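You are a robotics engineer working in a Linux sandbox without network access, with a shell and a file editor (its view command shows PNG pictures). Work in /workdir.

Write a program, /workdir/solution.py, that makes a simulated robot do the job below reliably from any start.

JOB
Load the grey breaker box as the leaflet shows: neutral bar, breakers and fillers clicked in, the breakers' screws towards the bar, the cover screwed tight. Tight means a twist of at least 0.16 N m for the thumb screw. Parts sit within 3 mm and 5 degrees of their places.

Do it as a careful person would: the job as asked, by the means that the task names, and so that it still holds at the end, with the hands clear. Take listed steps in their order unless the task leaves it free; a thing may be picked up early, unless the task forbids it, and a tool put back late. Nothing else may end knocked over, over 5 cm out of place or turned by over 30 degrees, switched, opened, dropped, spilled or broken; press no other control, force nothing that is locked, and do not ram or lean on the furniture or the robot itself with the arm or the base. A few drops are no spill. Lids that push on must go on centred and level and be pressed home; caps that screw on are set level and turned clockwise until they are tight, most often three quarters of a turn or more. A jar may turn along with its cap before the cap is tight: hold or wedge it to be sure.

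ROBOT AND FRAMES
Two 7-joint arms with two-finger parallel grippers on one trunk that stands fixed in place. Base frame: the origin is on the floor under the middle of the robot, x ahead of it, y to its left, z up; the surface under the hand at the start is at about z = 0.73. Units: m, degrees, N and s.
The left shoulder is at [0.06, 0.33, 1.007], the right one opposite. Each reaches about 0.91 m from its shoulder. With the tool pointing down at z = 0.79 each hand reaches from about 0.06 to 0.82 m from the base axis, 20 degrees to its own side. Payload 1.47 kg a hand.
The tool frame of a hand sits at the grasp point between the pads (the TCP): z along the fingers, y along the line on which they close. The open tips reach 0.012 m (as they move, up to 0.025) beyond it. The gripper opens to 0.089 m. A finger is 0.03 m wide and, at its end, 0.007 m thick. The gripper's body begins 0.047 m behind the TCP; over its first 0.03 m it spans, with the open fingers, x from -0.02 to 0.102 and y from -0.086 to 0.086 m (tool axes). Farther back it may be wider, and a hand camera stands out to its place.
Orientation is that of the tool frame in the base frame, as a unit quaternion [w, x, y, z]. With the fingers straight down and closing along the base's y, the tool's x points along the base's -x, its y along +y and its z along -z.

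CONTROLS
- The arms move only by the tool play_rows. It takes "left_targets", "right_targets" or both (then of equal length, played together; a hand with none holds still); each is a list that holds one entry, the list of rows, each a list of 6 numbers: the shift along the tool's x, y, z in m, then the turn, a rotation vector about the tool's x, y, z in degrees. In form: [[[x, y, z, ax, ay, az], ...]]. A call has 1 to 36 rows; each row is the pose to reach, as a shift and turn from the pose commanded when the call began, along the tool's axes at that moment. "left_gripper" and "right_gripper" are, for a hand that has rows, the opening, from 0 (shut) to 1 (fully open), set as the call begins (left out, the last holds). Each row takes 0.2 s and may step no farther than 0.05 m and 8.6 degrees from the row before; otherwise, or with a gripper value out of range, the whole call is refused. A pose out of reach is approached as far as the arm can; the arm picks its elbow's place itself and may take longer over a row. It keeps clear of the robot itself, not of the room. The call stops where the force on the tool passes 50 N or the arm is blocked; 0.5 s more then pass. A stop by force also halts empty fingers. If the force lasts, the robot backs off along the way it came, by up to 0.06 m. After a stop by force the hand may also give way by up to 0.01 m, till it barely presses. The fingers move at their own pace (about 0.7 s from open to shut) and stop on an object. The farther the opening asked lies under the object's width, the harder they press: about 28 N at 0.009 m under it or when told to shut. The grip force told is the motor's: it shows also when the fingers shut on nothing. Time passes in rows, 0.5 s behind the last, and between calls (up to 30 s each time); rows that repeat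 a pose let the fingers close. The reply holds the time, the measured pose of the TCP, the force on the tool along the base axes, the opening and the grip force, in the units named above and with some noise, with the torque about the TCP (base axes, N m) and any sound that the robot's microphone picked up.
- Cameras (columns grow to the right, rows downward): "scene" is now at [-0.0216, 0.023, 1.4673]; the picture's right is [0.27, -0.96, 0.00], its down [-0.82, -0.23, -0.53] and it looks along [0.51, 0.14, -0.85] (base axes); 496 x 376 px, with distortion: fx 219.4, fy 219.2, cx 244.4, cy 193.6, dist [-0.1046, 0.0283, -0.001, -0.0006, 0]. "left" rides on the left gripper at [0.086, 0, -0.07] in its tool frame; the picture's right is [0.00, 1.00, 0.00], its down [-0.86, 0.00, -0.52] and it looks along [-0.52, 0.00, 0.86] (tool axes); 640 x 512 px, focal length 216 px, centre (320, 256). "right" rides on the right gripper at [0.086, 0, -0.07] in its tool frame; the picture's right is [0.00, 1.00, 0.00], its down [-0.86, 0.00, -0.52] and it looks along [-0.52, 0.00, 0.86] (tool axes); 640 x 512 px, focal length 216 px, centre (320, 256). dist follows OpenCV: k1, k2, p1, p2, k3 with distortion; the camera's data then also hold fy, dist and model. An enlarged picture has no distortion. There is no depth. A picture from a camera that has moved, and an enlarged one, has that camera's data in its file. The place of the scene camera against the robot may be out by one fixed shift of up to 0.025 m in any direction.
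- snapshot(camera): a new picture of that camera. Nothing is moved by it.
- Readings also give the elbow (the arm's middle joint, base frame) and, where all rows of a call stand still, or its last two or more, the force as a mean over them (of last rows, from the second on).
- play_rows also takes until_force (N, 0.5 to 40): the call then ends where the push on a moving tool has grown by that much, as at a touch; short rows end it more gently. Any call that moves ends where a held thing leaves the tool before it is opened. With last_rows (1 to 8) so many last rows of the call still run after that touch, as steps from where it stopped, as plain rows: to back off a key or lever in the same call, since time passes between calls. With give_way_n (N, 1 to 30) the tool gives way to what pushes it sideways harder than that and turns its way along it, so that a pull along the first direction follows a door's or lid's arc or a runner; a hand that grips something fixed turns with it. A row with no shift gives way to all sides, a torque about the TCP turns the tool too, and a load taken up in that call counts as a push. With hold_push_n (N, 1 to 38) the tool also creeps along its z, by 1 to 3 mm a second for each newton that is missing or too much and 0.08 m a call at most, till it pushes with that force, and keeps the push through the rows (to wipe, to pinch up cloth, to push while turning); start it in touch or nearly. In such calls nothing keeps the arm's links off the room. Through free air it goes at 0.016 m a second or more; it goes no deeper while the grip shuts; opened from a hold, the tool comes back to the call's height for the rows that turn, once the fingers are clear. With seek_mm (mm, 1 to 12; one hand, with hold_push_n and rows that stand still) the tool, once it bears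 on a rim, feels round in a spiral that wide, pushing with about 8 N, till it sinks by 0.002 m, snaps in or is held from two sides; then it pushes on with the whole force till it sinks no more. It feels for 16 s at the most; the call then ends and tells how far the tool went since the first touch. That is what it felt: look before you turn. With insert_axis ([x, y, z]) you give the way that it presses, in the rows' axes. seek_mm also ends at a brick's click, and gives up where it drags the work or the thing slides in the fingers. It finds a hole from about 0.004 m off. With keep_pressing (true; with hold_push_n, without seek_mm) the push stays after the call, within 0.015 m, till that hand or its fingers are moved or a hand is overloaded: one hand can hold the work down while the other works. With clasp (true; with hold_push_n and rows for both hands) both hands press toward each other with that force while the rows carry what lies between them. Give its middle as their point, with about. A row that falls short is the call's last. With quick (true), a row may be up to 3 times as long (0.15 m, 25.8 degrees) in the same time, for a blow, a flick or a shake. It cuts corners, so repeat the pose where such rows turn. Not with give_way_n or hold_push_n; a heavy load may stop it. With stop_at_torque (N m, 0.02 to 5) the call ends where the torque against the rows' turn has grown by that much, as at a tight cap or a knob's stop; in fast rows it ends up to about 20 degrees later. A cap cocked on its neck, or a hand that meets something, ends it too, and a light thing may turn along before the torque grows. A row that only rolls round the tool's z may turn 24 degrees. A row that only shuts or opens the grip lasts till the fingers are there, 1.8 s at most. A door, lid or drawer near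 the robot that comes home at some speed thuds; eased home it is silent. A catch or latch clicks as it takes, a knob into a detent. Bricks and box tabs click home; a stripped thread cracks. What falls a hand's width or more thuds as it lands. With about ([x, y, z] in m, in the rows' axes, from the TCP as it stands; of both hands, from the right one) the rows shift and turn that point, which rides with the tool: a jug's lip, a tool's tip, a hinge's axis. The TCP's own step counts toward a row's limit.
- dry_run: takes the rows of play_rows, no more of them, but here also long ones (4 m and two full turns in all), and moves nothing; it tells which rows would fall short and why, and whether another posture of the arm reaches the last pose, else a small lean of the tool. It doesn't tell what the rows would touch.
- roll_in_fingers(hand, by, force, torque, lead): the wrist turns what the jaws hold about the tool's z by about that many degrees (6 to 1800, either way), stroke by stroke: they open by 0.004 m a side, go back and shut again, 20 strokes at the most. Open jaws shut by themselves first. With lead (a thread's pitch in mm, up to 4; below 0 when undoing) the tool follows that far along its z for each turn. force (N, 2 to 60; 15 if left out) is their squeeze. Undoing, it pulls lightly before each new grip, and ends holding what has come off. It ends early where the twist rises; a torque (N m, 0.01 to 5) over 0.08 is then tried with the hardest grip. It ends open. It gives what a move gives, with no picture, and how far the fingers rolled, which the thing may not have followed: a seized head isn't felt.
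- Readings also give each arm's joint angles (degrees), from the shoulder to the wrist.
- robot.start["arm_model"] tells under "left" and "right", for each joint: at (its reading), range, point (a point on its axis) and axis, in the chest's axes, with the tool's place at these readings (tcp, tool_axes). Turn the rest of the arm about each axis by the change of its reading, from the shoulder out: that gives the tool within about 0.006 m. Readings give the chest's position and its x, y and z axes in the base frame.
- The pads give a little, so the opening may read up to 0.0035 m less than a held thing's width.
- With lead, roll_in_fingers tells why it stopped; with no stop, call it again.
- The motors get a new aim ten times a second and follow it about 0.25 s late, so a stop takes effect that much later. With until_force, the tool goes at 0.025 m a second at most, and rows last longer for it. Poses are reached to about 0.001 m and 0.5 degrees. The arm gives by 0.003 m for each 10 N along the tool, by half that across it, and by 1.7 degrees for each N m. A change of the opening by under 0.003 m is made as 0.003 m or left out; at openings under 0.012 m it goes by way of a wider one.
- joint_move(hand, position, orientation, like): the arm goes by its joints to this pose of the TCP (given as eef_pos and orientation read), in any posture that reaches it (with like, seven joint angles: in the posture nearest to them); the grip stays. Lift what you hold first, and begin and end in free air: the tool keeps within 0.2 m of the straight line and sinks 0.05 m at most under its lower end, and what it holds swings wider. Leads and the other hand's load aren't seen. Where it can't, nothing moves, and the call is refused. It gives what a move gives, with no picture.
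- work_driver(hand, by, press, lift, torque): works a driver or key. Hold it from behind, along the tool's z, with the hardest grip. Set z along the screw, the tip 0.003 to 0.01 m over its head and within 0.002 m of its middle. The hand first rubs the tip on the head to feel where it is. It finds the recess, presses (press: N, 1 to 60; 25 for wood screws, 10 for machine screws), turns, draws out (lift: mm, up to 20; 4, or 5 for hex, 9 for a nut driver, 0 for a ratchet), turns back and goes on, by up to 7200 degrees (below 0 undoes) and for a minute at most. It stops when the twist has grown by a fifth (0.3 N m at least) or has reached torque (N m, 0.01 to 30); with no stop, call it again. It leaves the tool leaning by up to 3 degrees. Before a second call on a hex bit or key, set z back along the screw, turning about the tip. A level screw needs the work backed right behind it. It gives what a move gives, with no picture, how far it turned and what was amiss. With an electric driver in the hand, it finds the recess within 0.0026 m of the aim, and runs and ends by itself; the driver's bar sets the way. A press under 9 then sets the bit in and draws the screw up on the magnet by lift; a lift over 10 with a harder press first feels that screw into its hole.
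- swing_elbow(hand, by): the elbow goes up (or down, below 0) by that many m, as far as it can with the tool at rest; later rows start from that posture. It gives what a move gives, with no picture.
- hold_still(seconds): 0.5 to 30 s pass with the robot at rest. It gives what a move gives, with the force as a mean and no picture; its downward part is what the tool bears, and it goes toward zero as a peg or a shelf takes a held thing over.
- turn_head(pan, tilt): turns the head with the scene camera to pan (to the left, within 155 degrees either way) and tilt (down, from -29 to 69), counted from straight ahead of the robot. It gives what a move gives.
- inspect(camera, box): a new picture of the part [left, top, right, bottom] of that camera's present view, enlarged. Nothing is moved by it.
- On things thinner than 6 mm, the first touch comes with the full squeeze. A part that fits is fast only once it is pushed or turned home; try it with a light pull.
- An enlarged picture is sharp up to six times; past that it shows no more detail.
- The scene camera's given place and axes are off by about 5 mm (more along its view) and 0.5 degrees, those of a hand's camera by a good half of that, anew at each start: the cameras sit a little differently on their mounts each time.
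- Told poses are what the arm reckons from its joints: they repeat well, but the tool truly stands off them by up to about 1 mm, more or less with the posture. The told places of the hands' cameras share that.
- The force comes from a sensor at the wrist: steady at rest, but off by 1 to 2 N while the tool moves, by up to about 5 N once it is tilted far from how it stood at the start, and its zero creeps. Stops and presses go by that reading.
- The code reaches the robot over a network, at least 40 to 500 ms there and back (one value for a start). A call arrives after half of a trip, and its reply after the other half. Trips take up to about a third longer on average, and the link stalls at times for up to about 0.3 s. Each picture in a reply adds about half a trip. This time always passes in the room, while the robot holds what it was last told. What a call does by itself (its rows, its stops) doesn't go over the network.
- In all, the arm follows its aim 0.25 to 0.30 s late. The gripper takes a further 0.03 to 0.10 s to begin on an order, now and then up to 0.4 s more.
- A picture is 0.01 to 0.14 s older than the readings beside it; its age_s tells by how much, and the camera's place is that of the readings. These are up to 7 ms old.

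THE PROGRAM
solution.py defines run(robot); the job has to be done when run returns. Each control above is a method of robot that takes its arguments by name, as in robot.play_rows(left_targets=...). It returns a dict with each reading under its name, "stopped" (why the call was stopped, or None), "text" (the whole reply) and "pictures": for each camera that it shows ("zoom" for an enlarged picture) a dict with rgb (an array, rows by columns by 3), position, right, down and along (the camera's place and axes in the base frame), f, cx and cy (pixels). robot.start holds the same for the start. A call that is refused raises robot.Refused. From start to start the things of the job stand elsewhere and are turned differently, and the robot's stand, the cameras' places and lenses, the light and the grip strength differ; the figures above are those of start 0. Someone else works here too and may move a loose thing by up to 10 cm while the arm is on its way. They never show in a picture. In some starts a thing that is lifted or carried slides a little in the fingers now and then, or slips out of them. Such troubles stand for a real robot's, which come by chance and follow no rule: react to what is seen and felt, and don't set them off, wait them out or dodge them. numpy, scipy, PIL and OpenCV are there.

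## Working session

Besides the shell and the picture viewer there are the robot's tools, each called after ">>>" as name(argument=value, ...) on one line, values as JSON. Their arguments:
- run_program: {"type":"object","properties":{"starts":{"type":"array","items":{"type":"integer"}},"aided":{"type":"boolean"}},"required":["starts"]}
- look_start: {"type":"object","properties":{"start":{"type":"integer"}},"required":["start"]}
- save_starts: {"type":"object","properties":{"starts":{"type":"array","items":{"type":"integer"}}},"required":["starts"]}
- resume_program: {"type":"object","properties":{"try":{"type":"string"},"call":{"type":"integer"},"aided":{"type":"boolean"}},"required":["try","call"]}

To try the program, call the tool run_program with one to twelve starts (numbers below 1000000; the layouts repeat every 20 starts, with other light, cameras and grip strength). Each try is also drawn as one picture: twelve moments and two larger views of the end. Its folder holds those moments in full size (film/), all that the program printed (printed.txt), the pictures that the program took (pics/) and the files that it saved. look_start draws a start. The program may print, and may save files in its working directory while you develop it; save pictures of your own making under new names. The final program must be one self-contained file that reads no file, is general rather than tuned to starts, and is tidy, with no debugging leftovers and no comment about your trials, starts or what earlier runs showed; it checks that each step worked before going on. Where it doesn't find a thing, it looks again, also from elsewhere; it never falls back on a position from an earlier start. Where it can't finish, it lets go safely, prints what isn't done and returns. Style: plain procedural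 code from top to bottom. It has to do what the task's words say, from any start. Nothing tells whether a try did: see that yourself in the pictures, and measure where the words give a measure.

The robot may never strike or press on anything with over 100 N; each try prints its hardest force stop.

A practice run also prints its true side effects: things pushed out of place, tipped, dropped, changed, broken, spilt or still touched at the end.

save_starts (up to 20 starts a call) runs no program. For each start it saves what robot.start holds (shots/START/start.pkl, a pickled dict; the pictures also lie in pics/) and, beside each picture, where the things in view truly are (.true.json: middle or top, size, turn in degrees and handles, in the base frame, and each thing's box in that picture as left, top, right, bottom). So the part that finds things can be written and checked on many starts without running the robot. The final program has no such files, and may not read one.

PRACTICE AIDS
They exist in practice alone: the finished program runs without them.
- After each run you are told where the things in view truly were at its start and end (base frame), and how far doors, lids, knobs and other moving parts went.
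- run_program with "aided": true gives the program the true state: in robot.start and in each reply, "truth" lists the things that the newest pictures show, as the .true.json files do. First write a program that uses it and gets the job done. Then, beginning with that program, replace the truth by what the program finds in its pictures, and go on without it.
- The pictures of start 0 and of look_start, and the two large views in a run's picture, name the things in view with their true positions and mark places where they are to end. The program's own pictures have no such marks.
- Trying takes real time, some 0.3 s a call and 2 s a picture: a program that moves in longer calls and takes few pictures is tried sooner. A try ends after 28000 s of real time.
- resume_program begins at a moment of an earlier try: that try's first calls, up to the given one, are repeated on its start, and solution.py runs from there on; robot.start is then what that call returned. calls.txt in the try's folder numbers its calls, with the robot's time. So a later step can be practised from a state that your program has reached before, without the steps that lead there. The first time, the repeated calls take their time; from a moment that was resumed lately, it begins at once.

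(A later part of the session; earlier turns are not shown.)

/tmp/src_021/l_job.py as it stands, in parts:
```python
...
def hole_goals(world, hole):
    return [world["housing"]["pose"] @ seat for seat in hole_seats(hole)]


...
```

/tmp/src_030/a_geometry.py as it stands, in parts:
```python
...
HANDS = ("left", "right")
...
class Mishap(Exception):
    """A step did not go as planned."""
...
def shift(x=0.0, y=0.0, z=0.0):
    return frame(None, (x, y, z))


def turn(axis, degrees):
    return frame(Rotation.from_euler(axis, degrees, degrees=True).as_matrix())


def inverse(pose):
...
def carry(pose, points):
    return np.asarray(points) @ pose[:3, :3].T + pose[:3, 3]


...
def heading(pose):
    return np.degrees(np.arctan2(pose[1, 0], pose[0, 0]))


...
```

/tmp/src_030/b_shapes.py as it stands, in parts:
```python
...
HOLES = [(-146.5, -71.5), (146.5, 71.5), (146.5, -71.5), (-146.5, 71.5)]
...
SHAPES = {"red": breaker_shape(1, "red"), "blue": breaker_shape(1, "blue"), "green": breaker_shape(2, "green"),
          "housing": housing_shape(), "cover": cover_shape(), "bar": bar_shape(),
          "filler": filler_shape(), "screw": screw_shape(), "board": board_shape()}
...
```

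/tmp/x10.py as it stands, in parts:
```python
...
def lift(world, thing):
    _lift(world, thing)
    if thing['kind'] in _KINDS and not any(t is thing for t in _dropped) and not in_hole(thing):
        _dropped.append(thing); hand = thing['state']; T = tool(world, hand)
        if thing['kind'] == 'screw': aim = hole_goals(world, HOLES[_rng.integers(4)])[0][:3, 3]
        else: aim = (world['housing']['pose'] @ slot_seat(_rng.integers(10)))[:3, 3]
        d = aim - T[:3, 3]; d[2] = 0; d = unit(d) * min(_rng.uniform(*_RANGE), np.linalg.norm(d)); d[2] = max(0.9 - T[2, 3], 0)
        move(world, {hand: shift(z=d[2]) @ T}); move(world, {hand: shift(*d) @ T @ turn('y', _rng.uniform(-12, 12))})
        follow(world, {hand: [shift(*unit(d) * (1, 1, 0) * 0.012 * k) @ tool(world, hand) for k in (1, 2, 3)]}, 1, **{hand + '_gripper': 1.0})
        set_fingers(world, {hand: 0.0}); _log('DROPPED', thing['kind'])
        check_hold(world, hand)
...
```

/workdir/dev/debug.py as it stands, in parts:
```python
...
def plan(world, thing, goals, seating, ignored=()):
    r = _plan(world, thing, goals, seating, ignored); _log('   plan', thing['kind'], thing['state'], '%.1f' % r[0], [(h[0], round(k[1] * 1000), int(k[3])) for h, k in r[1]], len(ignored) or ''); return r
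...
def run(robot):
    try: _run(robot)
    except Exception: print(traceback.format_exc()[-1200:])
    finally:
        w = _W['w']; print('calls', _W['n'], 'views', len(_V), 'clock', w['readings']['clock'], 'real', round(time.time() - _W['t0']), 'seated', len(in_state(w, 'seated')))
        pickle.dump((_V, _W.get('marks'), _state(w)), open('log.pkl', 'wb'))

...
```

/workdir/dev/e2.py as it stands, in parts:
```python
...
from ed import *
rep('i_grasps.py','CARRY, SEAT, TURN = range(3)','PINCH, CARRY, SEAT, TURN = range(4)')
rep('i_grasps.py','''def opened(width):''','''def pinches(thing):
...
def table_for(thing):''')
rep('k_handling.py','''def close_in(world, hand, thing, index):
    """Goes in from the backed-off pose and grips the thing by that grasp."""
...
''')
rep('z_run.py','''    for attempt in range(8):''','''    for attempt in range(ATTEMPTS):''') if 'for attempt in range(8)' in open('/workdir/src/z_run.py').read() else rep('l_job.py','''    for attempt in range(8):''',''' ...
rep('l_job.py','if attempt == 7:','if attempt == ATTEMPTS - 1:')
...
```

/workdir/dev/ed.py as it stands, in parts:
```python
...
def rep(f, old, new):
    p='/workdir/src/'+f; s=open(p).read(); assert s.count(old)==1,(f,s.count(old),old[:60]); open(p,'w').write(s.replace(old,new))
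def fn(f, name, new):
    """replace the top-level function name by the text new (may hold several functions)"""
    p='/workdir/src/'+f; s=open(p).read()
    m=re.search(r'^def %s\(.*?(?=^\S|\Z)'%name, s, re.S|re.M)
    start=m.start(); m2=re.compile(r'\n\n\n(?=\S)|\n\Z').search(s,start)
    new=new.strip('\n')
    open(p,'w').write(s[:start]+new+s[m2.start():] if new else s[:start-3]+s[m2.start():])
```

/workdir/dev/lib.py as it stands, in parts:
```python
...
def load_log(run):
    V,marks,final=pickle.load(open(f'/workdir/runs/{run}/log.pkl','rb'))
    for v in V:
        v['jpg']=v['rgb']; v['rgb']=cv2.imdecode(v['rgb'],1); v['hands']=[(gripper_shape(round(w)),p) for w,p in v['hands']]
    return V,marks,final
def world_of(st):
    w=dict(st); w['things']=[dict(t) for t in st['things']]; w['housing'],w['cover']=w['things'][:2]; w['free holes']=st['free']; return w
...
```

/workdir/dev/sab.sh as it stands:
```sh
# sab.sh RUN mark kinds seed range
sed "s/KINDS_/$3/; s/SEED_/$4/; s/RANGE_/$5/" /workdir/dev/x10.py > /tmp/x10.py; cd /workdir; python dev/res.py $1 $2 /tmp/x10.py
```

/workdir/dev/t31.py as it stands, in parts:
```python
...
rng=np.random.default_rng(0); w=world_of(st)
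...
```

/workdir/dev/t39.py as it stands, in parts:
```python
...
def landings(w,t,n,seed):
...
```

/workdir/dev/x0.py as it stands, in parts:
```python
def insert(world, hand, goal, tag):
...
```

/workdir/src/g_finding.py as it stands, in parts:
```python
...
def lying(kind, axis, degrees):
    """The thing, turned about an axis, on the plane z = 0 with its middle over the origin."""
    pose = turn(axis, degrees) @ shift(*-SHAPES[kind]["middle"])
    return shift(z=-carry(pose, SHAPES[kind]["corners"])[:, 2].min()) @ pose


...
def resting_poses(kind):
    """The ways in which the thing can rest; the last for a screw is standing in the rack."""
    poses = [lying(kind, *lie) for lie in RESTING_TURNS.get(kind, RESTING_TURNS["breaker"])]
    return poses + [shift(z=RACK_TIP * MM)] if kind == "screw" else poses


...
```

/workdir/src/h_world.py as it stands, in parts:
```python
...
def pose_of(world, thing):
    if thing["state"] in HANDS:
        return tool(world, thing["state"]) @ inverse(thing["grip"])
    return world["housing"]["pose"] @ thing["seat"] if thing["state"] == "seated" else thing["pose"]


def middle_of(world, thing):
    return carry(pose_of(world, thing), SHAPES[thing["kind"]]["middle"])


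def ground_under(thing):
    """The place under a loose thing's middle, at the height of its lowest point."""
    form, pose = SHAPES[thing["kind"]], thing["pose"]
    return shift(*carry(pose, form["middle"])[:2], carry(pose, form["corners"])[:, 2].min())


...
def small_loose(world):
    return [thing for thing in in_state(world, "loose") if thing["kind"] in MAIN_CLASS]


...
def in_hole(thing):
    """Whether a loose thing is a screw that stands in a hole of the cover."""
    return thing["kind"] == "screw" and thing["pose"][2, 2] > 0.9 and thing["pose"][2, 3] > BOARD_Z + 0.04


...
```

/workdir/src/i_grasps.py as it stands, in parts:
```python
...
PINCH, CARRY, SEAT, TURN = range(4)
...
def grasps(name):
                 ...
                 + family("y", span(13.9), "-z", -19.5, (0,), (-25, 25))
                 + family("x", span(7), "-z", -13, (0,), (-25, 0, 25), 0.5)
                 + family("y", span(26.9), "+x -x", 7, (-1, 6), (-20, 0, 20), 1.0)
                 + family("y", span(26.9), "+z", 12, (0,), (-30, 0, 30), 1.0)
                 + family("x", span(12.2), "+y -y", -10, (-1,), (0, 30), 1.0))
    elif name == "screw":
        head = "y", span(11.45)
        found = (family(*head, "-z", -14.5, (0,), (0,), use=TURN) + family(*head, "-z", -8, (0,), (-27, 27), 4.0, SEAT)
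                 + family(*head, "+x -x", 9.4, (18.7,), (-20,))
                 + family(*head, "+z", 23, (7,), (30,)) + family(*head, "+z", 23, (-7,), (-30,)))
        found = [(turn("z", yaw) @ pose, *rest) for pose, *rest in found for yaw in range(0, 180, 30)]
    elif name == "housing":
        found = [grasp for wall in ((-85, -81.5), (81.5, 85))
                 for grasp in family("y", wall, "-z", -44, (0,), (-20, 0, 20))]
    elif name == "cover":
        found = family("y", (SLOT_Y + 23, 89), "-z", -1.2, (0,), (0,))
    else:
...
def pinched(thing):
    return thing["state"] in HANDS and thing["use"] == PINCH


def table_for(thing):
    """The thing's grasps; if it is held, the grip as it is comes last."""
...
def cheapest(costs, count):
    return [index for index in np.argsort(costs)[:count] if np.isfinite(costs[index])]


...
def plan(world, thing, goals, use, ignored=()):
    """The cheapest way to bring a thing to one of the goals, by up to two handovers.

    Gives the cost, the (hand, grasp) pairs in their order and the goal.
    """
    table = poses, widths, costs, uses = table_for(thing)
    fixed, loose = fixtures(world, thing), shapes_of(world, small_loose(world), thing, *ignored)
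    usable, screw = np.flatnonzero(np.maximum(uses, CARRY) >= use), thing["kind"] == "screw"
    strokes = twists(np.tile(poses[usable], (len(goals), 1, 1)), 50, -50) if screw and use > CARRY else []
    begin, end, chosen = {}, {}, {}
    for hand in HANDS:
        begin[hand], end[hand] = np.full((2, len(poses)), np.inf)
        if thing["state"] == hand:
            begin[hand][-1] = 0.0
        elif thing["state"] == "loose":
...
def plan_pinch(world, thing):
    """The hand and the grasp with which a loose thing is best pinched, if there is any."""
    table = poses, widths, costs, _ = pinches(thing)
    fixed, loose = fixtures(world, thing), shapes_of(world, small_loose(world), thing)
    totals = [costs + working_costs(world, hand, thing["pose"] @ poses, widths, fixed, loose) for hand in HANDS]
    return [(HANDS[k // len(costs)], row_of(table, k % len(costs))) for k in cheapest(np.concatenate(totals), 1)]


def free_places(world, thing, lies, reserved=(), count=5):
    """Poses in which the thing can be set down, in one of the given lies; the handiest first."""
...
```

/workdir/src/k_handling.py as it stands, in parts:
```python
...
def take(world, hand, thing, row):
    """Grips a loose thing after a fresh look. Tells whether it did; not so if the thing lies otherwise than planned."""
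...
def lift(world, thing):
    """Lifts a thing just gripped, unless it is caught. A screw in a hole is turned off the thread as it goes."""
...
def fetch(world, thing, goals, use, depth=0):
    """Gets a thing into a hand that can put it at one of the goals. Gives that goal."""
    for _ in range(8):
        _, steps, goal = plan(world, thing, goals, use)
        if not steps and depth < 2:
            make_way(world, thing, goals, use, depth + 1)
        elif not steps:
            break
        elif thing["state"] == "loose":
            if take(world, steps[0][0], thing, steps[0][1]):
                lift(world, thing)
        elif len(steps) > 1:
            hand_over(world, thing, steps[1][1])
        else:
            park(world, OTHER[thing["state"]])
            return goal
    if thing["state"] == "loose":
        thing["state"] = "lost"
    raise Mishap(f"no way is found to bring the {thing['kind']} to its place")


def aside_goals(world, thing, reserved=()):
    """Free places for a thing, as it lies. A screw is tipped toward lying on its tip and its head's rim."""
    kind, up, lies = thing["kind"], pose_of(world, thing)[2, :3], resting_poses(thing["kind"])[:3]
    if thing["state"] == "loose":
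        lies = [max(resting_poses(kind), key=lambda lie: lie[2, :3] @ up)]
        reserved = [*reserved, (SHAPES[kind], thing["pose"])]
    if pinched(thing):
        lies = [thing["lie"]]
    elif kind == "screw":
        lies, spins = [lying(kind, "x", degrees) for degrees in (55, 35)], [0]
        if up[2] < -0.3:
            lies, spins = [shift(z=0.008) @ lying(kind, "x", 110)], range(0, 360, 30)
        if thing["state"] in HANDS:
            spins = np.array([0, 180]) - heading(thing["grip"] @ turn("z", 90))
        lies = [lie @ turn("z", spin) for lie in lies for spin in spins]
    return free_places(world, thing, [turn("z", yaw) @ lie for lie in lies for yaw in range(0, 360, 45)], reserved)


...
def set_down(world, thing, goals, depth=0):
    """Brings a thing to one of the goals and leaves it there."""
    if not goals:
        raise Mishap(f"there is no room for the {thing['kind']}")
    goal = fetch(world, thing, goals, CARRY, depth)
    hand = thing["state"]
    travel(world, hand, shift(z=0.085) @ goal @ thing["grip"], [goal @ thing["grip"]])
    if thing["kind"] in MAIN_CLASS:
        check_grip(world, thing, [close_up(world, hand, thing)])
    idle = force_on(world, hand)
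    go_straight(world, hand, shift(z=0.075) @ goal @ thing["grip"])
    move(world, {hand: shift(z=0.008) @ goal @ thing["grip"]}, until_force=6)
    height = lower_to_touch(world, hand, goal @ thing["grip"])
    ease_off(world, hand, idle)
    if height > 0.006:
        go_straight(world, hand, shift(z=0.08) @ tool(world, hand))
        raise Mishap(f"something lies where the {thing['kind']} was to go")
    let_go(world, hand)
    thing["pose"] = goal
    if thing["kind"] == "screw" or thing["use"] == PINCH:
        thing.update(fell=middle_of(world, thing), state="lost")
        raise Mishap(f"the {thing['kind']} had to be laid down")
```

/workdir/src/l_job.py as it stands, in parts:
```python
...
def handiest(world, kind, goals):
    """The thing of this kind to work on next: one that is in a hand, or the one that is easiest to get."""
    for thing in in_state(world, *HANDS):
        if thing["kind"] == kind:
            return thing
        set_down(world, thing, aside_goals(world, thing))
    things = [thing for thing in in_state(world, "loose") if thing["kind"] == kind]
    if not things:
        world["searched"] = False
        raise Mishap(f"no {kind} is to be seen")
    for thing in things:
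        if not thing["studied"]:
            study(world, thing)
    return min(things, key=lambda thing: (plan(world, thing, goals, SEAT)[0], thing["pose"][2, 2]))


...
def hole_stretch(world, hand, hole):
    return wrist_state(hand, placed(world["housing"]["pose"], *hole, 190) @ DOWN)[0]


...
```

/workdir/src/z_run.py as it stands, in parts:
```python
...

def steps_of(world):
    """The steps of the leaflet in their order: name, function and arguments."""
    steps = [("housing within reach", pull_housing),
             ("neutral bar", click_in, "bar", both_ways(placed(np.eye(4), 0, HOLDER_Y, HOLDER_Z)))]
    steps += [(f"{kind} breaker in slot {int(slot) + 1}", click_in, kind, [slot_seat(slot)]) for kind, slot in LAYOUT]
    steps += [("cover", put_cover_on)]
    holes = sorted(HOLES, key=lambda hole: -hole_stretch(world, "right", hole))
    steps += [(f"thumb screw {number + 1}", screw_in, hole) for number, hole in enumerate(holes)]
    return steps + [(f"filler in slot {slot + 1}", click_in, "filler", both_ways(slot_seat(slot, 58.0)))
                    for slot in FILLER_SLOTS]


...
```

```bash
cd /workdir; grep -v '#\|dry\|plan ' runs/033_start76/debug.txt | sed 's/, /,/g; s/   */ /g' | cut -c1-150 | head -70
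```

```text
 820.5 SCREW_IN (-146.5,71.5)
 820.5 HOLD_OVER screw [577.0,-294.4,749.0] [0.0,0.0,-92.8]
 820.5 TAKE right screw [577.0,-294.4,749.0] [0.0,0.0,-92.8]
 853.1 DROPPED screw
 853.1 !!!! the screw has slipped out of the right hand
 853.1 SEARCH
 935.6 FOUND [('screw','lost')]
 935.6 SCREW_IN (-146.5,71.5)
 935.6 HOLD_OVER screw [629.3,-346.2,749.0] [-0.0,0.0,-92.7]
 935.6 TAKE right screw [629.3,-346.2,749.0] [-0.0,0.0,-92.7]
 995.2 DROPPED screw
 995.2 !!!! the screw has slipped out of the right hand
 995.2 SEARCH
1109.6 FOUND [('screw','lost')]
1109.6 SCREW_IN (-146.5,71.5)
1109.6 STUDY screw [574.1,-273.3,744.0] [55.0,-0.0,134.3]
1156.6 HOLD_OVER screw [629.1,-294.2,749.0] [0.0,0.0,-78.1]
1156.6 TAKE right screw [629.1,-294.2,749.0] [0.0,0.0,-78.1]
1195.1 DROPPED screw
1195.1 !!!! the screw has slipped out of the right hand
1195.1 SEARCH
1310.0 FOUND [('screw',[610,-240,751],55)]
1310.0 SCREW_IN (-146.5,71.5)
1310.0 STUDY screw [603.6,-232.1,744.0] [55.0,-0.0,37.9]
1354.9 HOLD_OVER screw [577.3,-346.3,749.0] [0.0,0.0,-82.5]
1354.9 TAKE right screw [577.3,-346.3,749.0] [0.0,0.0,-82.5]
1388.8 DROPPED screw
1388.8 !!!! the screw has slipped out of the right hand
1388.8 SEARCH
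1492.6 FOUND [('screw',[648,-253,754],180)]
1492.6 SCREW_IN (-146.5,71.5)
1492.6 STUDY screw [648.0,-253.4,766.5] [180.0,-0.0,-59.9]
1539.1 HOLD_OVER screw [648.3,-253.3,766.5] [180.0,-0.0,24.0]
1539.1 MAKE_WAY screw [648.3,-253.3,766.5] [180.0,-0.0,24.0] 2 1
1539.1 SET_DOWN screw [648.3,-253.3,766.5] [180.0,-0.0,24.0] 1
1539.1 MAKE_WAY screw [648.3,-253.3,766.5] [180.0,-0.0,24.0] 1 2
1539.1 SET_DOWN screw [648.3,-253.3,766.5] [180.0,-0.0,24.0] 2
1539.1 !!!! no way is found to bring the screw to its place
1539.1 SEARCH
1675.6 FOUND [('screw',[648,-254,754],180)]
1675.6 SCREW_IN (-146.5,71.5)
1675.6 STUDY screw [648.1,-253.5,766.5] [180.0,-0.0,-29.9]
1719.8 HOLD_OVER screw [648.1,-253.3,766.5] [180.0,-0.0,24.0]
1719.8 MAKE_WAY screw [648.1,-253.3,766.5] [180.0,-0.0,24.0] 2 1
1719.8 SET_DOWN screw [648.1,-253.3,766.5] [180.0,-0.0,24.0] 1
1719.8 MAKE_WAY screw [648.1,-253.3,766.5] [180.0,-0.0,24.0] 1 2
1719.8 SET_DOWN screw [648.1,-253.3,766.5] [180.0,-0.0,24.0] 2
1719.8 !!!! no way is found to bring the screw to its place
1719.8 SEARCH
1860.7 FOUND [('screw',[648,-253,754],180)]
1860.7 SCREW_IN (-146.5,71.5)
1860.7 STUDY screw [648.0,-253.5,766.5] [-180.0,-0.0,-59.9]
1904.9 HOLD_OVER screw [648.2,-253.2,766.5] [180.0,-0.0,24.0]
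1904.9 MAKE_WAY screw [648.2,-253.2,766.5] [180.0,-0.0,24.0] 2 1
1904.9 SET_DOWN screw [648.2,-253.2,766.5] [180.0,-0.0,24.0] 1
1904.9 MAKE_WAY screw [648.2,-253.2,766.5] [180.0,-0.0,24.0] 1 2
1904.9 SET_DOWN screw [648.2,-253.2,766.5] [180.0,-0.0,24.0] 2
1904.9 !!!! no way is found to bring the screw to its place
1904.9 SEARCH
2044.4 FOUND [('screw',[648,-253,754],180)]
2044.4 SCREW_IN (-146.5,71.5)
2044.4 STUDY screw [648.0,-253.4,766.5] [180.0,-0.0,-59.9]
2088.6 HOLD_OVER screw [648.3,-253.3,766.5] [180.0,0.0,72.0]
2088.6 MAKE_WAY screw [648.3,-253.3,766.5] [180.0,0.0,72.0] 2 1
2088.6 SET_DOWN screw [648.3,-253.3,766.5] [180.0,0.0,72.0] 1
2088.6 MAKE_WAY screw [648.3,-253.3,766.5] [180.0,0.0,72.0] 1 2
2088.6 SET_DOWN screw [648.3,-253.3,766.5] [180.0,0.0,72.0] 2
2088.6 !!!! no way is found to bring the screw to its place
2088.6 SEARCH
2228.2 FOUND [('screw',[648,-253,754],180)]
```

```bash
cd /workdir; cat > dev/e4.py <<'E'
import sys; sys.path.insert(0,'/workdir/dev')
from ed import *
rep('l_job.py','''    return min(things, key=lambda thing: (plan(world, thing, goals, SEAT)[0], thing["pose"][2, 2]))
''','''    costs = [plan(world, thing, goals, SEAT)[0] for thing in things]
    if np.isfinite(min(costs)):
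        return things[np.argmin(costs)]
    return min(things, key=lambda thing: (not plan_pinch(world, thing), thing["pose"][2, 2]))
''')
p='/workdir/dev/x10.py'; s=open(p).read()
s=s.replace("and not in_hole(thing):","and not in_hole(thing) and all(t['state'] == 'seated' for t in _dropped):").replace("0.012 * k","0.006 * k")
s+='''
_handiest = handiest
def handiest(world, kind, goals):
    t = _handiest(world, kind, goals)
    return _dropped[-1] if _dropped and _dropped[-1]['kind'] == kind and _dropped[-1]['state'] == 'loose' and t['state'] == 'loose' else t
ATTEMPTS = 9
'''
open(p,'w').write(s)
E
python dev/e4.py; python dev/res.py 030_start75 | cut -c1-400;  sh dev/sab.sh 030_start75 11 "('screw','filler')" 2 "(0.02,0.10)"
```

```text
[(0, 'pull_housing', 28), (1, 'click_in', 28), (2, 'click_in', 99), (3, 'click_in', 144), (4, 'click_in', 175), (5, 'click_in', 206), (6, 'click_in', 233), (7, 'click_in', 282), (8, 'click_in', 333), (9, 'put_cover_on', 379), (10, 'screw_in', 398), (11, 'screw_in', 444), (12, 'screw_in', 494), (13, 'screw_in', 540), (14, 'click_in', 587), (15, 'click_in', 640)]
2294 lines
screw_in call 444
```

>>> resume_program(try="030_start75", call=444, aided=true)

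```text
start 75: the program ran to its end; ended at 4010 s after 1485 calls; force stops 0; side effects: none; picture: runs/034_start75/film.png
truly, at the start (base frame, m): breaker housing middle [0.48, 0.035, 0.773], turned -90.0 degrees; breaker cover middle [0.48, 0.395, 0.77], turned -90.0 degrees; neutral bar middle [0.261, 0.402, 0.747], turned -82.0 degrees; double breaker middle [0.337, 0.349, 0.767], turned 8.0 degrees; twenty amp breaker middle [0.305, 0.07, 0.778], turned -90.0 degrees; fifteen amp breaker middle [0.327, 0.193, 0.754], turned -73.0 degrees; twenty amp breaker middle [0.3, 0.008, 0.754], turned 92.0 degrees; twenty amp breaker middle [0.305, 0.25, 0.778], turned -90.0 degrees; fifteen amp breaker middle [0.244, -0.178, 0.754], turned 75.0 degrees; fifteen amp breaker middle [0.305, 0.13, 0.778], turned -90.0 degrees; filler plate middle [0.368, -0.217, 0.755], turned 0.0 degrees; filler plate middle [0.297, -0.214, 0.755], turned 6.0 degrees; thumb screw middle [0.459, -0.194, 0.761], turned -90.0 degrees; thumb screw middle [0.511, -0.194, 0.761], turned -90.0 degrees; thumb screw middle [0.459, -0.246, 0.761], turned -90.0 degrees; thumb screw middle [0.511, -0.246, 0.761], turned -90.0 degrees
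truly, at the end (base frame, m): breaker housing middle [0.479, 0.037, 0.773], turned -91.0 degrees; breaker cover middle [0.48, 0.037, 0.812], turned -91.0 degrees; double breaker middle [0.495, 0.138, 0.791], turned -91.0 degrees; twenty amp breaker middle [0.495, 0.1, 0.791], turned -91.0 degrees; fifteen amp breaker middle [0.494, -0.052, 0.79], turned -91.0 degrees; twenty amp breaker middle [0.494, -0.002, 0.79], turned -90.0 degrees; twenty amp breaker middle [0.494, 0.049, 0.791], turned -91.0 degrees; fifteen amp breaker middle [0.494, -0.027, 0.791], turned -90.0 degrees; fifteen amp breaker middle [0.495, 0.075, 0.791], turned -91.0 degrees; filler plate middle [0.495, 0.024, 0.814], turned -91.0 degrees; filler plate middle [0.494, -0.077, 0.814], turned -91.0 degrees; thumb screw middle [0.553, 0.183, 0.81], turned 48.0 degrees; thumb screw middle [0.55, -0.111, 0.81], turned -68.0 degrees; thumb screw middle [0.409, 0.184, 0.81], turned 156.0 degrees; thumb screw middle [0.406, -0.11, 0.81], turned 146.0 degrees
Trying again: the screw has slipped out of the right hand
Trying again: the screw had to be laid down
Trying again: the screw had to be laid down
Trying again: the screw had to be laid down
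Trying again: the screw has slipped out of the right hand
Trying again: the screw had to be laid down
Trying again: the screw had to be laid down
Trying again: the screw has slipped out of the right hand
Trying again: the screw had to be laid down
Trying again: the screw had to be laid down
Trying again: the screw had to be laid down
Trying again: the right hand missed the screw
Trying again: the screw had to be laid down
Trying again: the screw had to be laid down
Trying again: the filler has slipped out of the right hand
Trying again: the filler has slipped out of the left hand
Trying again: the filler is not where it was
calls 1929 views 394 clock 4009.4 real 4456 seated 15
```

```bash
cd /workdir; grep 'STUDY\|!!!!\|SET_DOWN\|FOUND\|plan screw [rl][ie][gf]' runs/034_start75/debug.txt | grep -v 'FOUND.*screw' | sed 's/, /,/g; s/   */ /g' | cut -c1-110 | head -90
```

```text
 951.2 !!!! the screw has slipped out of the right hand
1001.2 STUDY screw [464.3,-291.4,731.6] [55.8,6.9,-1.8]
1027.2 SET_DOWN screw [464.4,-291.5,731.6] [55.8,6.9,-2.4] 1
1058.4 plan screw right 0.4 [('r',23,1)] 
1075.3 !!!! the screw had to be laid down
1129.2 STUDY screw [331.3,162.5,744.0] [55.0,0.0,50.4]
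1161.5 SET_DOWN screw [331.6,163.1,742.9] [55.2,4.6,45.1] 1
1198.8 plan screw left 0.4 [('l',23,1)] 
1214.0 !!!! the screw had to be laid down
1265.1 STUDY screw [331.7,-124.0,744.0] [55.0,0.0,51.4]
1291.6 SET_DOWN screw [332.7,-123.3,744.0] [55.0,-0.0,46.6] 1
1328.6 plan screw left 0.4 [('l',23,1)] 
1343.7 !!!! the screw had to be laid down
1394.2 STUDY screw [278.0,-74.9,744.0] [55.0,0.0,5.5]
1451.9 plan screw left 1.1 [('l',23,2)] 
1456.0 plan screw left 1.6 [('l',23,2)] 
1682.9 !!!! the screw has slipped out of the right hand
1733.0 STUDY screw [519.4,-166.5,744.0] [55.0,0.0,-151.0]
1809.5 SET_DOWN screw [519.8,-166.6,829.8] [55.2,0.2,-149.7] 1
1809.5 plan screw right 0.2 [('r',24,0)] 
1825.8 !!!! the screw had to be laid down
1878.8 STUDY screw [287.7,140.9,744.0] [55.0,-0.0,-50.8]
1910.8 SET_DOWN screw [287.5,141.1,742.6] [53.6,7.6,-56.4] 1
1947.3 plan screw left 0.4 [('l',23,1)] 
1964.1 !!!! the screw had to be laid down
2017.4 STUDY screw [314.1,-108.8,744.0] [55.0,0.0,-4.9]
2073.5 plan screw left 1.1 [('l',23,2)] 
2077.8 plan screw left 1.1 [('l',23,2)] 
2292.8 !!!! the screw has slipped out of the right hand
2344.3 STUDY screw [531.9,-150.0,753.5] [90.0,-0.0,13.2]
2418.3 SET_DOWN screw [532.3,-151.6,838.3] [89.6,-0.0,14.3] 1
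2418.3 plan screw right 1.5 [('r',25,0)] 
2433.7 !!!! the screw had to be laid down
2486.7 STUDY screw [305.8,168.1,753.4] [90.0,-0.0,10.1]
2565.7 SET_DOWN screw [306.4,165.9,837.1] [88.7,-5.0,9.7] 1
2565.7 plan screw right 0.4 [('r',23,0)] 
2580.1 !!!! the screw had to be laid down
2636.4 STUDY screw [328.2,148.1,753.4] [90.0,0.0,53.6]
2722.1 SET_DOWN screw [329.2,148.0,838.1] [90.2,0.1,52.3] 1
2722.1 plan screw right 0.3 [('r',23,0)] 
2735.3 !!!! the screw had to be laid down
2790.4 STUDY screw [298.9,162.1,753.4] [90.0,-0.0,53.6]
2822.7 SET_DOWN screw [299.5,163.2,753.4] [90.0,-0.0,49.9] 1
2860.5 !!!! the right hand missed the screw
2915.5 STUDY screw [380.1,164.8,752.9] [89.8,11.2,-141.9]
2988.1 SET_DOWN screw [380.5,164.6,837.6] [89.8,11.4,-140.9] 1
2988.1 plan screw right 0.3 [('r',24,0)] 
3001.7 !!!! the screw had to be laid down
3059.1 STUDY screw [346.6,131.0,753.4] [90.0,-0.0,-143.3]
3109.9 SET_DOWN screw [347.3,131.7,753.4] [90.0,-0.0,-140.4] 1
3146.9 plan screw right 0.5 [('r',23,1)] 
3164.2 !!!! the screw had to be laid down
3214.2 STUDY screw [293.3,-122.3,738.3] [30.7,4.6,27.4]
3262.3 plan screw right 1.0 [('r',23,2)] 
3269.9 plan screw right 1.3 [('r',23,2)] 
3494.7 !!!! the filler has slipped out of the right hand
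3544.2 FOUND [('filler',[392,-181,755],0)]
3544.2 STUDY filler [392.0,-180.9,742.0] [0.0,-0.0,-6.3]
3735.6 !!!! the filler has slipped out of the left hand
3786.7 FOUND [('filler',[506,-101,760],148)]
3786.7 STUDY filler [512.7,-100.1,771.1] [150.1,-10.8,-100.3]
3819.4 SET_DOWN filler [494.1,-100.4,834.2] [-180.0,0.0,-90.5] 1
3842.5 !!!! the filler is not where it was
3893.6 FOUND [('filler',[315,-187,755],0)]
3893.6 STUDY filler [315.2,-186.9,742.0] [-0.0,0.0,4.3]
```

```bash
cd /workdir; cat > dev/e5.py <<'E'
import sys; sys.path.insert(0,'/workdir/dev')
from ed import *
fn('k_handling.py','aside_goals','''def tipping_goals(world, screw, reserved):
    """Free places where a screw is tipped toward lying on its tip and its head's rim.

    Those are preferred from which it can go straight to the next hole.
    """
    rest, spins = lying("screw", "x", 55), [0]
    lies = [rest, lying("screw", "x", 35)]
    if pose_of(world, screw)[2, 2] < -0.3:
        lies, spins = [shift(z=0.008) @ lying("screw", "x", 110)], range(0, 360, 30)
    if screw["state"] in HANDS:
        spins = np.array([0, 180]) - heading(screw["grip"] @ turn("z", 90))
    places = free_places(world, screw, [turn("z", yaw) @ rest for yaw in range(0, 360, 45)], reserved)
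    onward = [plan(world, dict(screw, pose=place, state="loose"), hole_goals(world, world["free holes"][0]), SEAT)[0]
              for place in places]
    for chosen in (cheapest(onward, 6), cheapest(onward, 20), range(len(places))):
        goals = [places[k] @ inverse(rest) @ lie @ turn("z", spin) for k in chosen for lie in lies for spin in spins]
        if plan(world, screw, goals, CARRY)[1]:
            return goals
    return []


def aside_goals(world, thing, reserved=()):
    """Free places for a thing: a loose or a pinched one stays as it lay, but for a screw that can be tipped."""
    kind, lies = thing["kind"], [thing["lie"]] if pinched(thing) else resting_poses(thing["kind"])[:3]
    if thing["state"] == "loose":
        lies = [max(resting_poses(kind), key=lambda lie: lie[2, :3] @ thing["pose"][2, :3])]
        reserved = [*reserved, (SHAPES[kind], thing["pose"])]
    if kind == "screw":
        goals = tipping_goals(world, thing, reserved)
        if goals or thing["state"] == "loose":
            return goals
    return free_places(world, thing, [turn("z", yaw) @ lie for lie in lies for yaw in range(0, 360, 45)], reserved)
''')
fn('k_handling.py','make_way','''def obstacle(world, thing, goals, use):
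    """A neighbour that keeps a loose thing from being brought to its goals and that can be moved, if there is any."""
    distances = [(np.linalg.norm(middle_of(world, other) - middle_of(world, thing)), other)
                 for other in small_loose(world) if other is not thing and other["kind"] != "screw"]
    near = [other for distance, other in sorted(distances, key=lambda pair: pair[0]) if distance < 0.14]
    for ignored in [[other] for other in near] + [near] * bool(near):
        if plan(world, thing, goals, use, ignored)[1]:
            for other in ignored:
                if plan(world, other, aside_goals(world, other), CARRY)[1]:
                    return other
    return None


def make_way(world, thing, goals, use, depth):
    """Where a thing cannot be brought to its goals, moves a neighbour that is in the way, or else the thing.

    A thing that lies too cramped for a proper grip is pinched any way round.
    """
    if thing["state"] == "loose":
        thing = obstacle(world, thing, goals, use) or thing
    places = aside_goals(world, thing)
    if thing["state"] == "loose" and not plan(world, thing, places, CARRY)[1]:
        for hand, row in plan_pinch(world, thing):
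            thing["lie"] = inverse(ground_under(thing)) @ thing["pose"]
            if not take(world, hand, thing, row):
                return
            lift(world, thing)
            places = aside_goals(world, thing)
    set_down(world, thing, places, depth)
''')
rep('k_handling.py','''    if not goals:
        raise Mishap(f"there is no room for the {thing['kind']}")
''','''    if not goals and thing["state"] in HANDS:
        raise Mishap(f"there is no room for the {thing['kind']}")
''')
rep('i_grasps.py','''    table = poses, widths, costs, uses = table_for(thing)
''','''    if not goals:
        return np.inf, [], None
    table = poses, widths, costs, uses = table_for(thing)
''')
rep('i_grasps.py','9.4, (18.7,), (-20,))','9.4, (18.7,), (-20, 0))')
rep('l_job.py','"steps_of"','') if False else None
s=open('/workdir/src/z_run.py').read()+open('/workdir/src/l_job.py').read()
f='z_run.py' if 'def steps_of' in open('/workdir/src/z_run.py').read() else 'l_job.py'
rep(f,'''    holes = sorted(HOLES, key=lambda hole: -hole_stretch(world, "right", hole))
    steps += [(f"thumb screw {number + 1}", screw_in, hole) for number, hole in enumerate(holes)]
''','''    world["free holes"].sort(key=lambda hole: -hole_stretch(world, "right", hole))
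    steps += [(f"thumb screw {number + 1}", screw_in, hole) for number, hole in enumerate(world["free holes"])]
''')
E
python dev/e5.py; cat > dev/t44.py <<'E'
from t39 import *
import collections
def one(a):
    r,mi,n=a
    V,marks,final=load_log(r); m=[m for m in marks if m[0]=='screw_in'][mi]; w=world_of(m[2]); w['barred']={h:[] for h in HANDS}
    w['free holes']=sorted(w['free holes'],key=lambda hole: -hole_stretch(w,'right',hole))
    t=[t for t in w['things'] if t['kind']=='screw' and t['state']=='loose'][0]; res=[]; rng=np.random.default_rng(0)
    for lie,z,P in landings(w,t,n,2):
        t.update(pose=P,state='loose'); chain=[str(lie)]; t0=time.time()
        for step in range(6):
            if plan(w,t,hole_goals(w,w['free holes'][0]),SEAT)[1]: chain.append('ok'); break
            c,st,goal=plan(w,t,aside_goals(w,t),CARRY)
            if not st:
                st=plan_pinch(w,t)
                if not st: chain.append('none'); break
                h,row=st[0]; t['lie']=inverse(ground_under(t))@t['pose']; G=shift(z=.085)@t['pose']@row[0]
                w['readings']=dict(w['readings'],**{h+'_eef_pos':G[:3,3],h+'_orientation':Rotation.from_matrix(G[:3,:3]).as_quat(scalar_first=True)})
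                t.update(state=h,grip=row[0],width=row[1],use=PINCH); chain.append('p')
                c,st,goal=plan(w,t,aside_goals(w,t),CARRY)
                if not st: chain.append('noend'); break
            tilt=np.degrees(np.arccos(np.clip(goal[2,2],-1,1))); lie=55 if tilt<80 else 180 if tilt>140 else 90
            yaw=np.degrees(np.arctan2(goal[1,2],goal[0,2]))+90+rng.normal(0,8); mid=carry(goal,SHAPES['screw']['middle'])
            t.update(state='loose',pose=shift(*mid[:2],.742)@turn('z',yaw)@lying('screw','x',lie)); chain.append(str(lie))
        res.append((r[-2:],' '.join(chain),round(time.time()-t0)))
    return res
if __name__=='__main__':
    R=sum(Pool(2).map(one,[('030_start73',3,5),('030_start76',0,5),('030_start72',1,5),('030_start79',2,5),('030_start75',1,5),('030_start74',1,5)]),[])
    print(R)
E
cd dev; time OMP_NUM_THREADS=1 timeout 560 python t44.py
```

```text
real	9m20.013s
user	0m0.438s
sys	0m0.080s
```

```bash
cd /workdir; pkill -f t44.py; grep -c tipping_goals src/k_handling.py; cat > dev/t45.py <<'E'
from lib import *
W=pickle.load(open('/tmp/W.pkl','rb')); w=W['030_start75']
w['free holes']=sorted(w['free holes'],key=lambda hole: -hole_stretch(w,'right',hole))
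t=[t for t in w['things'] if t['kind']=='screw' and t['state']=='loose'][0]
t['pose']=shift(.306,.168,.742)@turn('z',10)@lying('screw','x',90)
t0=time.time(); plan(w,t,hole_goals(w,w['free holes'][0]),SEAT); print('plan',time.time()-t0)
import cProfile,pstats
cProfile.run('g=aside_goals(w,t)','/tmp/prof'); print(len(g)); pstats.Stats('/tmp/prof').sort_stats('cumtime').print_stats(7)
E
cd dev; OMP_NUM_THREADS=1 timeout 200 python t45.py | cut -c1-130 | grep -v '^$'
```

```text
2
plan 0.53757643699646
12
Fri Jan  1 05:30:42 2027    /tmp/prof
         4117541 function calls in 23.204 seconds
   Ordered by: cumulative time
   List reduced from 154 to 7 due to restriction <7>
   ncalls  tottime  percall  cumtime  percall filename:lineno(function)
        1    0.000    0.000   23.204   23.204 {built-in method builtins.exec}
        1    0.000    0.000   23.204   23.204 <string>:1(<module>)
        1    0.000    0.000   23.204   23.204 /workdir/src/k_handling.py:146(aside_goals)
        1    0.001    0.001   23.203   23.203 /workdir/src/k_handling.py:125(tipping_goals)
       41    0.009    0.000   22.967    0.560 /workdir/src/i_grasps.py:189(plan)
      164    0.065    0.000   22.938    0.140 /workdir/src/i_grasps.py:125(working_costs)
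     2289    8.261    0.004   22.767    0.010 /workdir/src/d_clearance.py:12(clearance)
```

```bash
cd /workdir/dev; sed -i 's/,5)/,2)/g' t44.py; (OMP_NUM_THREADS=1 timeout 900 python t44.py > /tmp/t44.out 2>&1 &); cd ..; python dev/build.py; awk 'length>120{print FILENAME": "FNR": "length}' src/*.py; python - <<'E'
import ast,re
s=open('/workdir/solution.py').read(); t=ast.parse(s)
names=[n.name for n in t.body if isinstance(n,(ast.FunctionDef,ast.ClassDef))]+[x.id for n in t.body if isinstance(n,ast.Assign) for tg in n.targets for x in ast.walk(tg) if isinstance(x,ast.Name)]
imps=[a.asname or a.name for n in t.body if isinstance(n,(ast.Import,ast.ImportFrom)) for a in n.names]
used=[n.id for n in ast.walk(t) if isinstance(n,ast.Name) and isinstance(n.ctx,ast.Load)]
print('unused',[n for n in names+imps if n not in used]); print('dups',{n for n in names if names.count(n)>1})
import builtins
for f in [n for n in t.body if isinstance(n,ast.FunctionDef)]:
    st={n.id for n in ast.walk(f) if isinstance(n,ast.Name) and isinstance(n.ctx,ast.Store)}|{a.arg for n in ast.walk(f) if isinstance(n,ast.arguments) for a in n.args+n.kwonlyargs+[x for x in (n.vararg,n.kwarg) if x]}|{n.name for n in ast.walk(f) if isinstance(n,(ast.FunctionDef,ast.ExceptHandler)) and n is not f and n.name}
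    ld={n.id for n in ast.walk(f) if isinstance(n,ast.Name) and isinstance(n.ctx,ast.Load)}
    u=st-ld-{'_'}; und=ld-st-set(names)-set(imps)-set(dir(builtins)); sh=st&set(names)
    if u or und or sh: print(f.name,'unused',u,'undefined',und,'shadows',sh)
E
head -12 solution.py; cat dev/build.py; sed -n 1,145p src/c_contours.py
```

```text
2194 lines
src/g_finding.py: 205: 127
unused ['run']
dups set()
find_large unused set() undefined set() shadows {'plan'}
import contextlib
import functools
import itertools

import cv2
import numpy as np
from scipy.linalg import block_diag
from scipy.ndimage import gaussian_filter
from scipy.spatial import ConvexHull
from scipy.spatial.transform import Rotation

MM = 0.001
import sys,glob
parts=sorted(glob.glob('/workdir/src/[a-y]_*.py'))+(sys.argv[1:] or ['/workdir/src/z_run.py'])
open('/workdir/solution.py','w').write(''.join(open(p).read() for p in parts))
import py_compile; py_compile.compile('/workdir/solution.py',cfile='/tmp/s.pyc',doraise=True)
print(sum(1 for _ in open('/workdir/solution.py')),'lines')


# ---------------------------------------------------------------- fitting shapes to pictures

CHROMA_WEIGHT = np.array([1.0, 1.6, 1.6])
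STEPS = np.arange(-14, 15)


def colour_features(rgb):
    logs = np.log(np.maximum(rgb, 0) + 6.0)
    return np.stack([logs.mean(-1), logs[..., 0] - logs[..., 1], logs[..., 2] - logs[..., 1]], -1)


def pixels(view, points):
    """Columns and rows (array indices) of points of the base frame, and their depths."""
    local = (points - view["camera"][:3, 3]) @ view["camera"][:3, :3]
    depth = np.maximum(local[..., 2], 1e-6)
    return local[..., :2] * (view["f"] / depth)[..., None] + view["centre"], local[..., 2]


def in_picture(view, spots, depth, margin=3):
    rows, columns = view["rgb"].shape[:2]
    return ((depth > 0.02) & (spots > margin).all(-1)
            & (spots[..., 0] < columns - 1 - margin) & (spots[..., 1] < rows - 1 - margin))


def first_hits(scene, origin, directions):
    """For each ray the index of the thing that it meets first (-1: none), the solid, its colour and how far."""
    nearest = np.full(len(directions), np.inf)
    things, solids = np.full(len(directions), -1), np.zeros(len(directions), int)
    colours = np.full(len(directions), COLOUR_INDEX["wood"])
    for index, (form, pose) in enumerate(scene):
        middle = carry(pose, form["middle"]) - origin
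        near = np.flatnonzero(middle @ middle - (directions @ middle) ** 2 < form["radius"] ** 2)
        if not len(near):
            continue
        normals = form["planes"][..., :3].astype(np.float32)
        height = (normals @ carry(inverse(pose), origin) + form["planes"][..., 3]).astype(np.float32)
        slope = np.tensordot((directions[near] @ pose[:3, :3]).astype(np.float32), normals, (1, 2))
        crossing = -height / np.where(slope == 0, 1e-12, slope)
        entries = np.where(slope < 0, crossing, -np.inf)
        enter = entries.max(2)
        enter[(enter > np.where(slope >= 0, crossing, np.inf).min(2)) | (enter < 0.012)] = np.inf
        closer = enter.min(1) < nearest[near]
        rays, which = near[closer], enter.argmin(1)[closer]
        nearest[rays], things[rays], solids[rays] = enter.min(1)[closer], index, which
        colours[rays] = form["colours"][which]
        if form is SHAPES["bar"]:
            # Bright metal: the faces that do not look up mirror the board.
            upward = normals[which, entries[closer, which].argmax(1)] @ pose[2, :3] > 0.6
            colours[rays[~upward]] = COLOUR_INDEX["board"]
    return things, solids, colours, nearest


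def outline(form, pose, view, scene):
    """The points on the thing's edges where the picture must change colour.

    Gives the points and their outward normals in the base frame, the change of colour to be
    expected across each, and the solids that they lie on.
    """
    origin = view["camera"][:3, 3]
    points, tangents, first, second = np.moveaxis(form["samples"], 1, 0)
    sight = carry(inverse(pose), origin) - points
    facing = 1 * ((first * sight).sum(1) > 0) + 1 * ((second * sight).sum(1) > 0)
    edge = facing > 0 if form is SHAPES["bar"] else facing == 1
    normals = unit(np.cross(sight, tangents))
    seen = np.where(((first * sight).sum(1) > 0) & ((facing == 1) | ((first - second) @ pose[2, :3] > 0)), 1, -1)
    inward = np.where(facing == 1, -(normals * (first + second)).sum(1), seen * (normals * (first - second)).sum(1))
    normals *= -np.sign(inward)[:, None]
    points, normals = carry(pose, points), normals @ pose[:3, :3].T
    chosen = np.flatnonzero(edge & in_picture(view, *pixels(view, points)))
    points, normals, owners = points[chosen], normals[chosen], form["owners"][chosen]
    if not len(chosen):
        return points, normals, normals, owners
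    rays = np.vstack([unit(points + side * MM * normals - origin) for side in (-0.3, 0.3, 1.5)])
    hits = first_hits([(form, pose)] + scene + view["hands"], origin, rays)
    things, solids, colours, _ = (np.reshape(found, (3, -1)) for found in hits)
    change = (COLOUR_TABLE[colours[1]] - COLOUR_TABLE[colours[0]]) * CHROMA_WEIGHT
    keep = ((things[0] == 0) & (solids[0] == owners) & (np.linalg.norm(change, axis=1) > 0.45)
            & (colours[1] == colours[2]) & (colours[1] != COLOUR_INDEX["hand"]))
    return points[keep], normals[keep], unit(change[keep]), owners[keep]


def probe(form, pose, view, scene, reach):
    """Looks across the outline, up to reach either way, for the expected changes of colour."""
    points, normals, change, owners = outline(form, pose, view, scene)
    if not len(points):
        return None
    spots, depth = pixels(view, points)
    step = np.maximum(reach / 11, 0.45 * depth / view["f"])
    across = pixels(view, points + normals * step[:, None])[0] - spots
    along = across[:, ::-1] * (1, -1)
    level = int(np.clip(np.round(np.log2(np.median(np.linalg.norm(across, axis=1)))), 0, 3))
    if level not in view["blurred"]:
        view["blurred"][level] = cv2.GaussianBlur(view["rgb"].astype(np.uint16) * 64, (0, 0), 0.7 * 2 ** level)
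    profile = 0.0
    for aside in (-1.5, 0.0, 1.5):
        grid = (spots + aside * along)[:, None] + STEPS[:, None] * across[:, None]
        profile += cv2.remap(view["blurred"][level], grid.astype(np.float32), None, cv2.INTER_LINEAR,
                             borderMode=cv2.BORDER_REPLICATE) / (3 * 64)
    features = colour_features(profile) * CHROMA_WEIGHT
    strength = np.einsum("nkc,nc->nk", features[:, 6:] - features[:, :-6], change)
    slope = np.linalg.norm(profile[:, 4:-2] - profile[:, 2:-4], axis=2)
    before, middle, after = slope[:, :-2], slope[:, 1:-1], slope[:, 2:]
    peak = (middle > before) & (middle >= after)
    place = STEPS[4:-4] + 0.5 * (before - after) / np.minimum(before - 2 * middle + after, -1e-6)
    sharpness = middle / np.maximum(slope.max(1, keepdims=True), 1e-6)
    return {"points": points, "normals": normals, "owners": owners, "pixel": depth / view["f"],
            "offsets": np.where(peak, place, 0) * step[:, None], "view": view,
            "strengths": np.where(peak, np.clip(strength[:, 1:-1] / 0.35, 0, 1) ** 2 * sharpness, 0)}


def settle(probes, levers, prior, pull, reach):
    """The small step that best lays the outlines on the edges found.

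    levers tell how far each outline point moves outward for each unknown. prior is the
    stiffness that holds the step to pull. Gives the step and how well each point is matched.
    """
    offsets = np.vstack([p["offsets"] for p in probes])
    strengths = np.vstack([p["strengths"] for p in probes])
    floor = np.maximum(0.35 * MM, 0.55 * np.concatenate([p["pixel"] for p in probes]))
    step = np.zeros(levers.shape[1])
    for width in reach * np.array([0.7, 0.7, 0.5, 0.5, 0.35, 0.35, 0.25, 0.25]):
        sigma = np.maximum(width, floor)
        misses = offsets - (levers @ step)[:, None]
        merits = strengths * np.exp(-0.5 * (misses / sigma[:, None]) ** 2)
        best = np.arange(len(merits)), merits.argmax(1)
        weights = merits[best] / (merits[best] + 0.15) / (3 * sigma) ** 2
        step += np.linalg.solve(levers.T @ (levers * weights[:, None]) + prior,
                                levers.T @ (weights * misses[best]) + prior @ (pull - step))
    misses = offsets - (levers @ step)[:, None]
    return step, (np.sqrt(strengths) * np.exp(-0.5 * (misses / (1.6 * floor[:, None])) ** 2)).max(1)


def motion_levers(found, pivot):
    return np.hstack([found["normals"], np.cross(found["points"] - pivot, found["normals"])])


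def stiffness(shifts, turns, axes=np.eye(3)):
    """A prior from the play (mm and degrees) that is expected along and about the given axes."""
    blocks = np.kron(np.eye(2), axes)
    return blocks @ np.diag(np.r_[np.multiply(shifts, MM), np.radians(turns)] ** -2.0) @ blocks.T


RESTING = stiffness((30, 30, 0.05), (0.02, 0.02, 30))
```

```bash
cd /workdir; cat /tmp/t44.out; grep -h 'roll' runs/030_start7[0-9]/debug.txt | sed 's/.*w[0-9.]* q\[[^]]*\]//; s/[0-9.-]\+ *STOP/N STOP/' | cut -c1-140 | sed 's/^ *[0-9.-]* *$/none/' | sort | uniq -c | sort -rn | head -8; grep -m3 roll runs/030_start71/calls.txt | cut -c1-300; grep roll runs/030_start71/debug.txt | head -4 | cut -c1-260
```

```text
     78  N STOP the twist at the wrist rose to the torque asked for
     39 none
464 951.2 s roll_in_fingers
467 1033.8 s roll_in_fingers
469 1047.0 s roll_in_fingers
 951.2       #464 roll l [602.2, 131.7, 839.1] F[-0.7, 0.0, 0.7] w34.4 q[-13, 36, 40, 99, -27, 56, -173] 1050.0  
1033.8       #467 roll l [602.4, 131.9, 836.1] F[-1.0, 0.4, 0.7] w34.0 q[11, 28, 11, 102, -6, 50, -18] 916.0  STOP the twist at the wrist rose to the torque asked for
1047.0       #469 roll l [602.3, 132.7, 836.5] F[-1.2, -0.4, 0.2] w34.0 q[6, 29, 16, 100, -10, 51, -43] 1.0  STOP the twist at the wrist rose to the torque asked for
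1192.7       #514 roll l [458.3, 132.1, 841.0] F[-0.2, 0.4, 0.4] w34.0 q[3, 7, 24, 132, -4, 42, -151] 1020.0  
```

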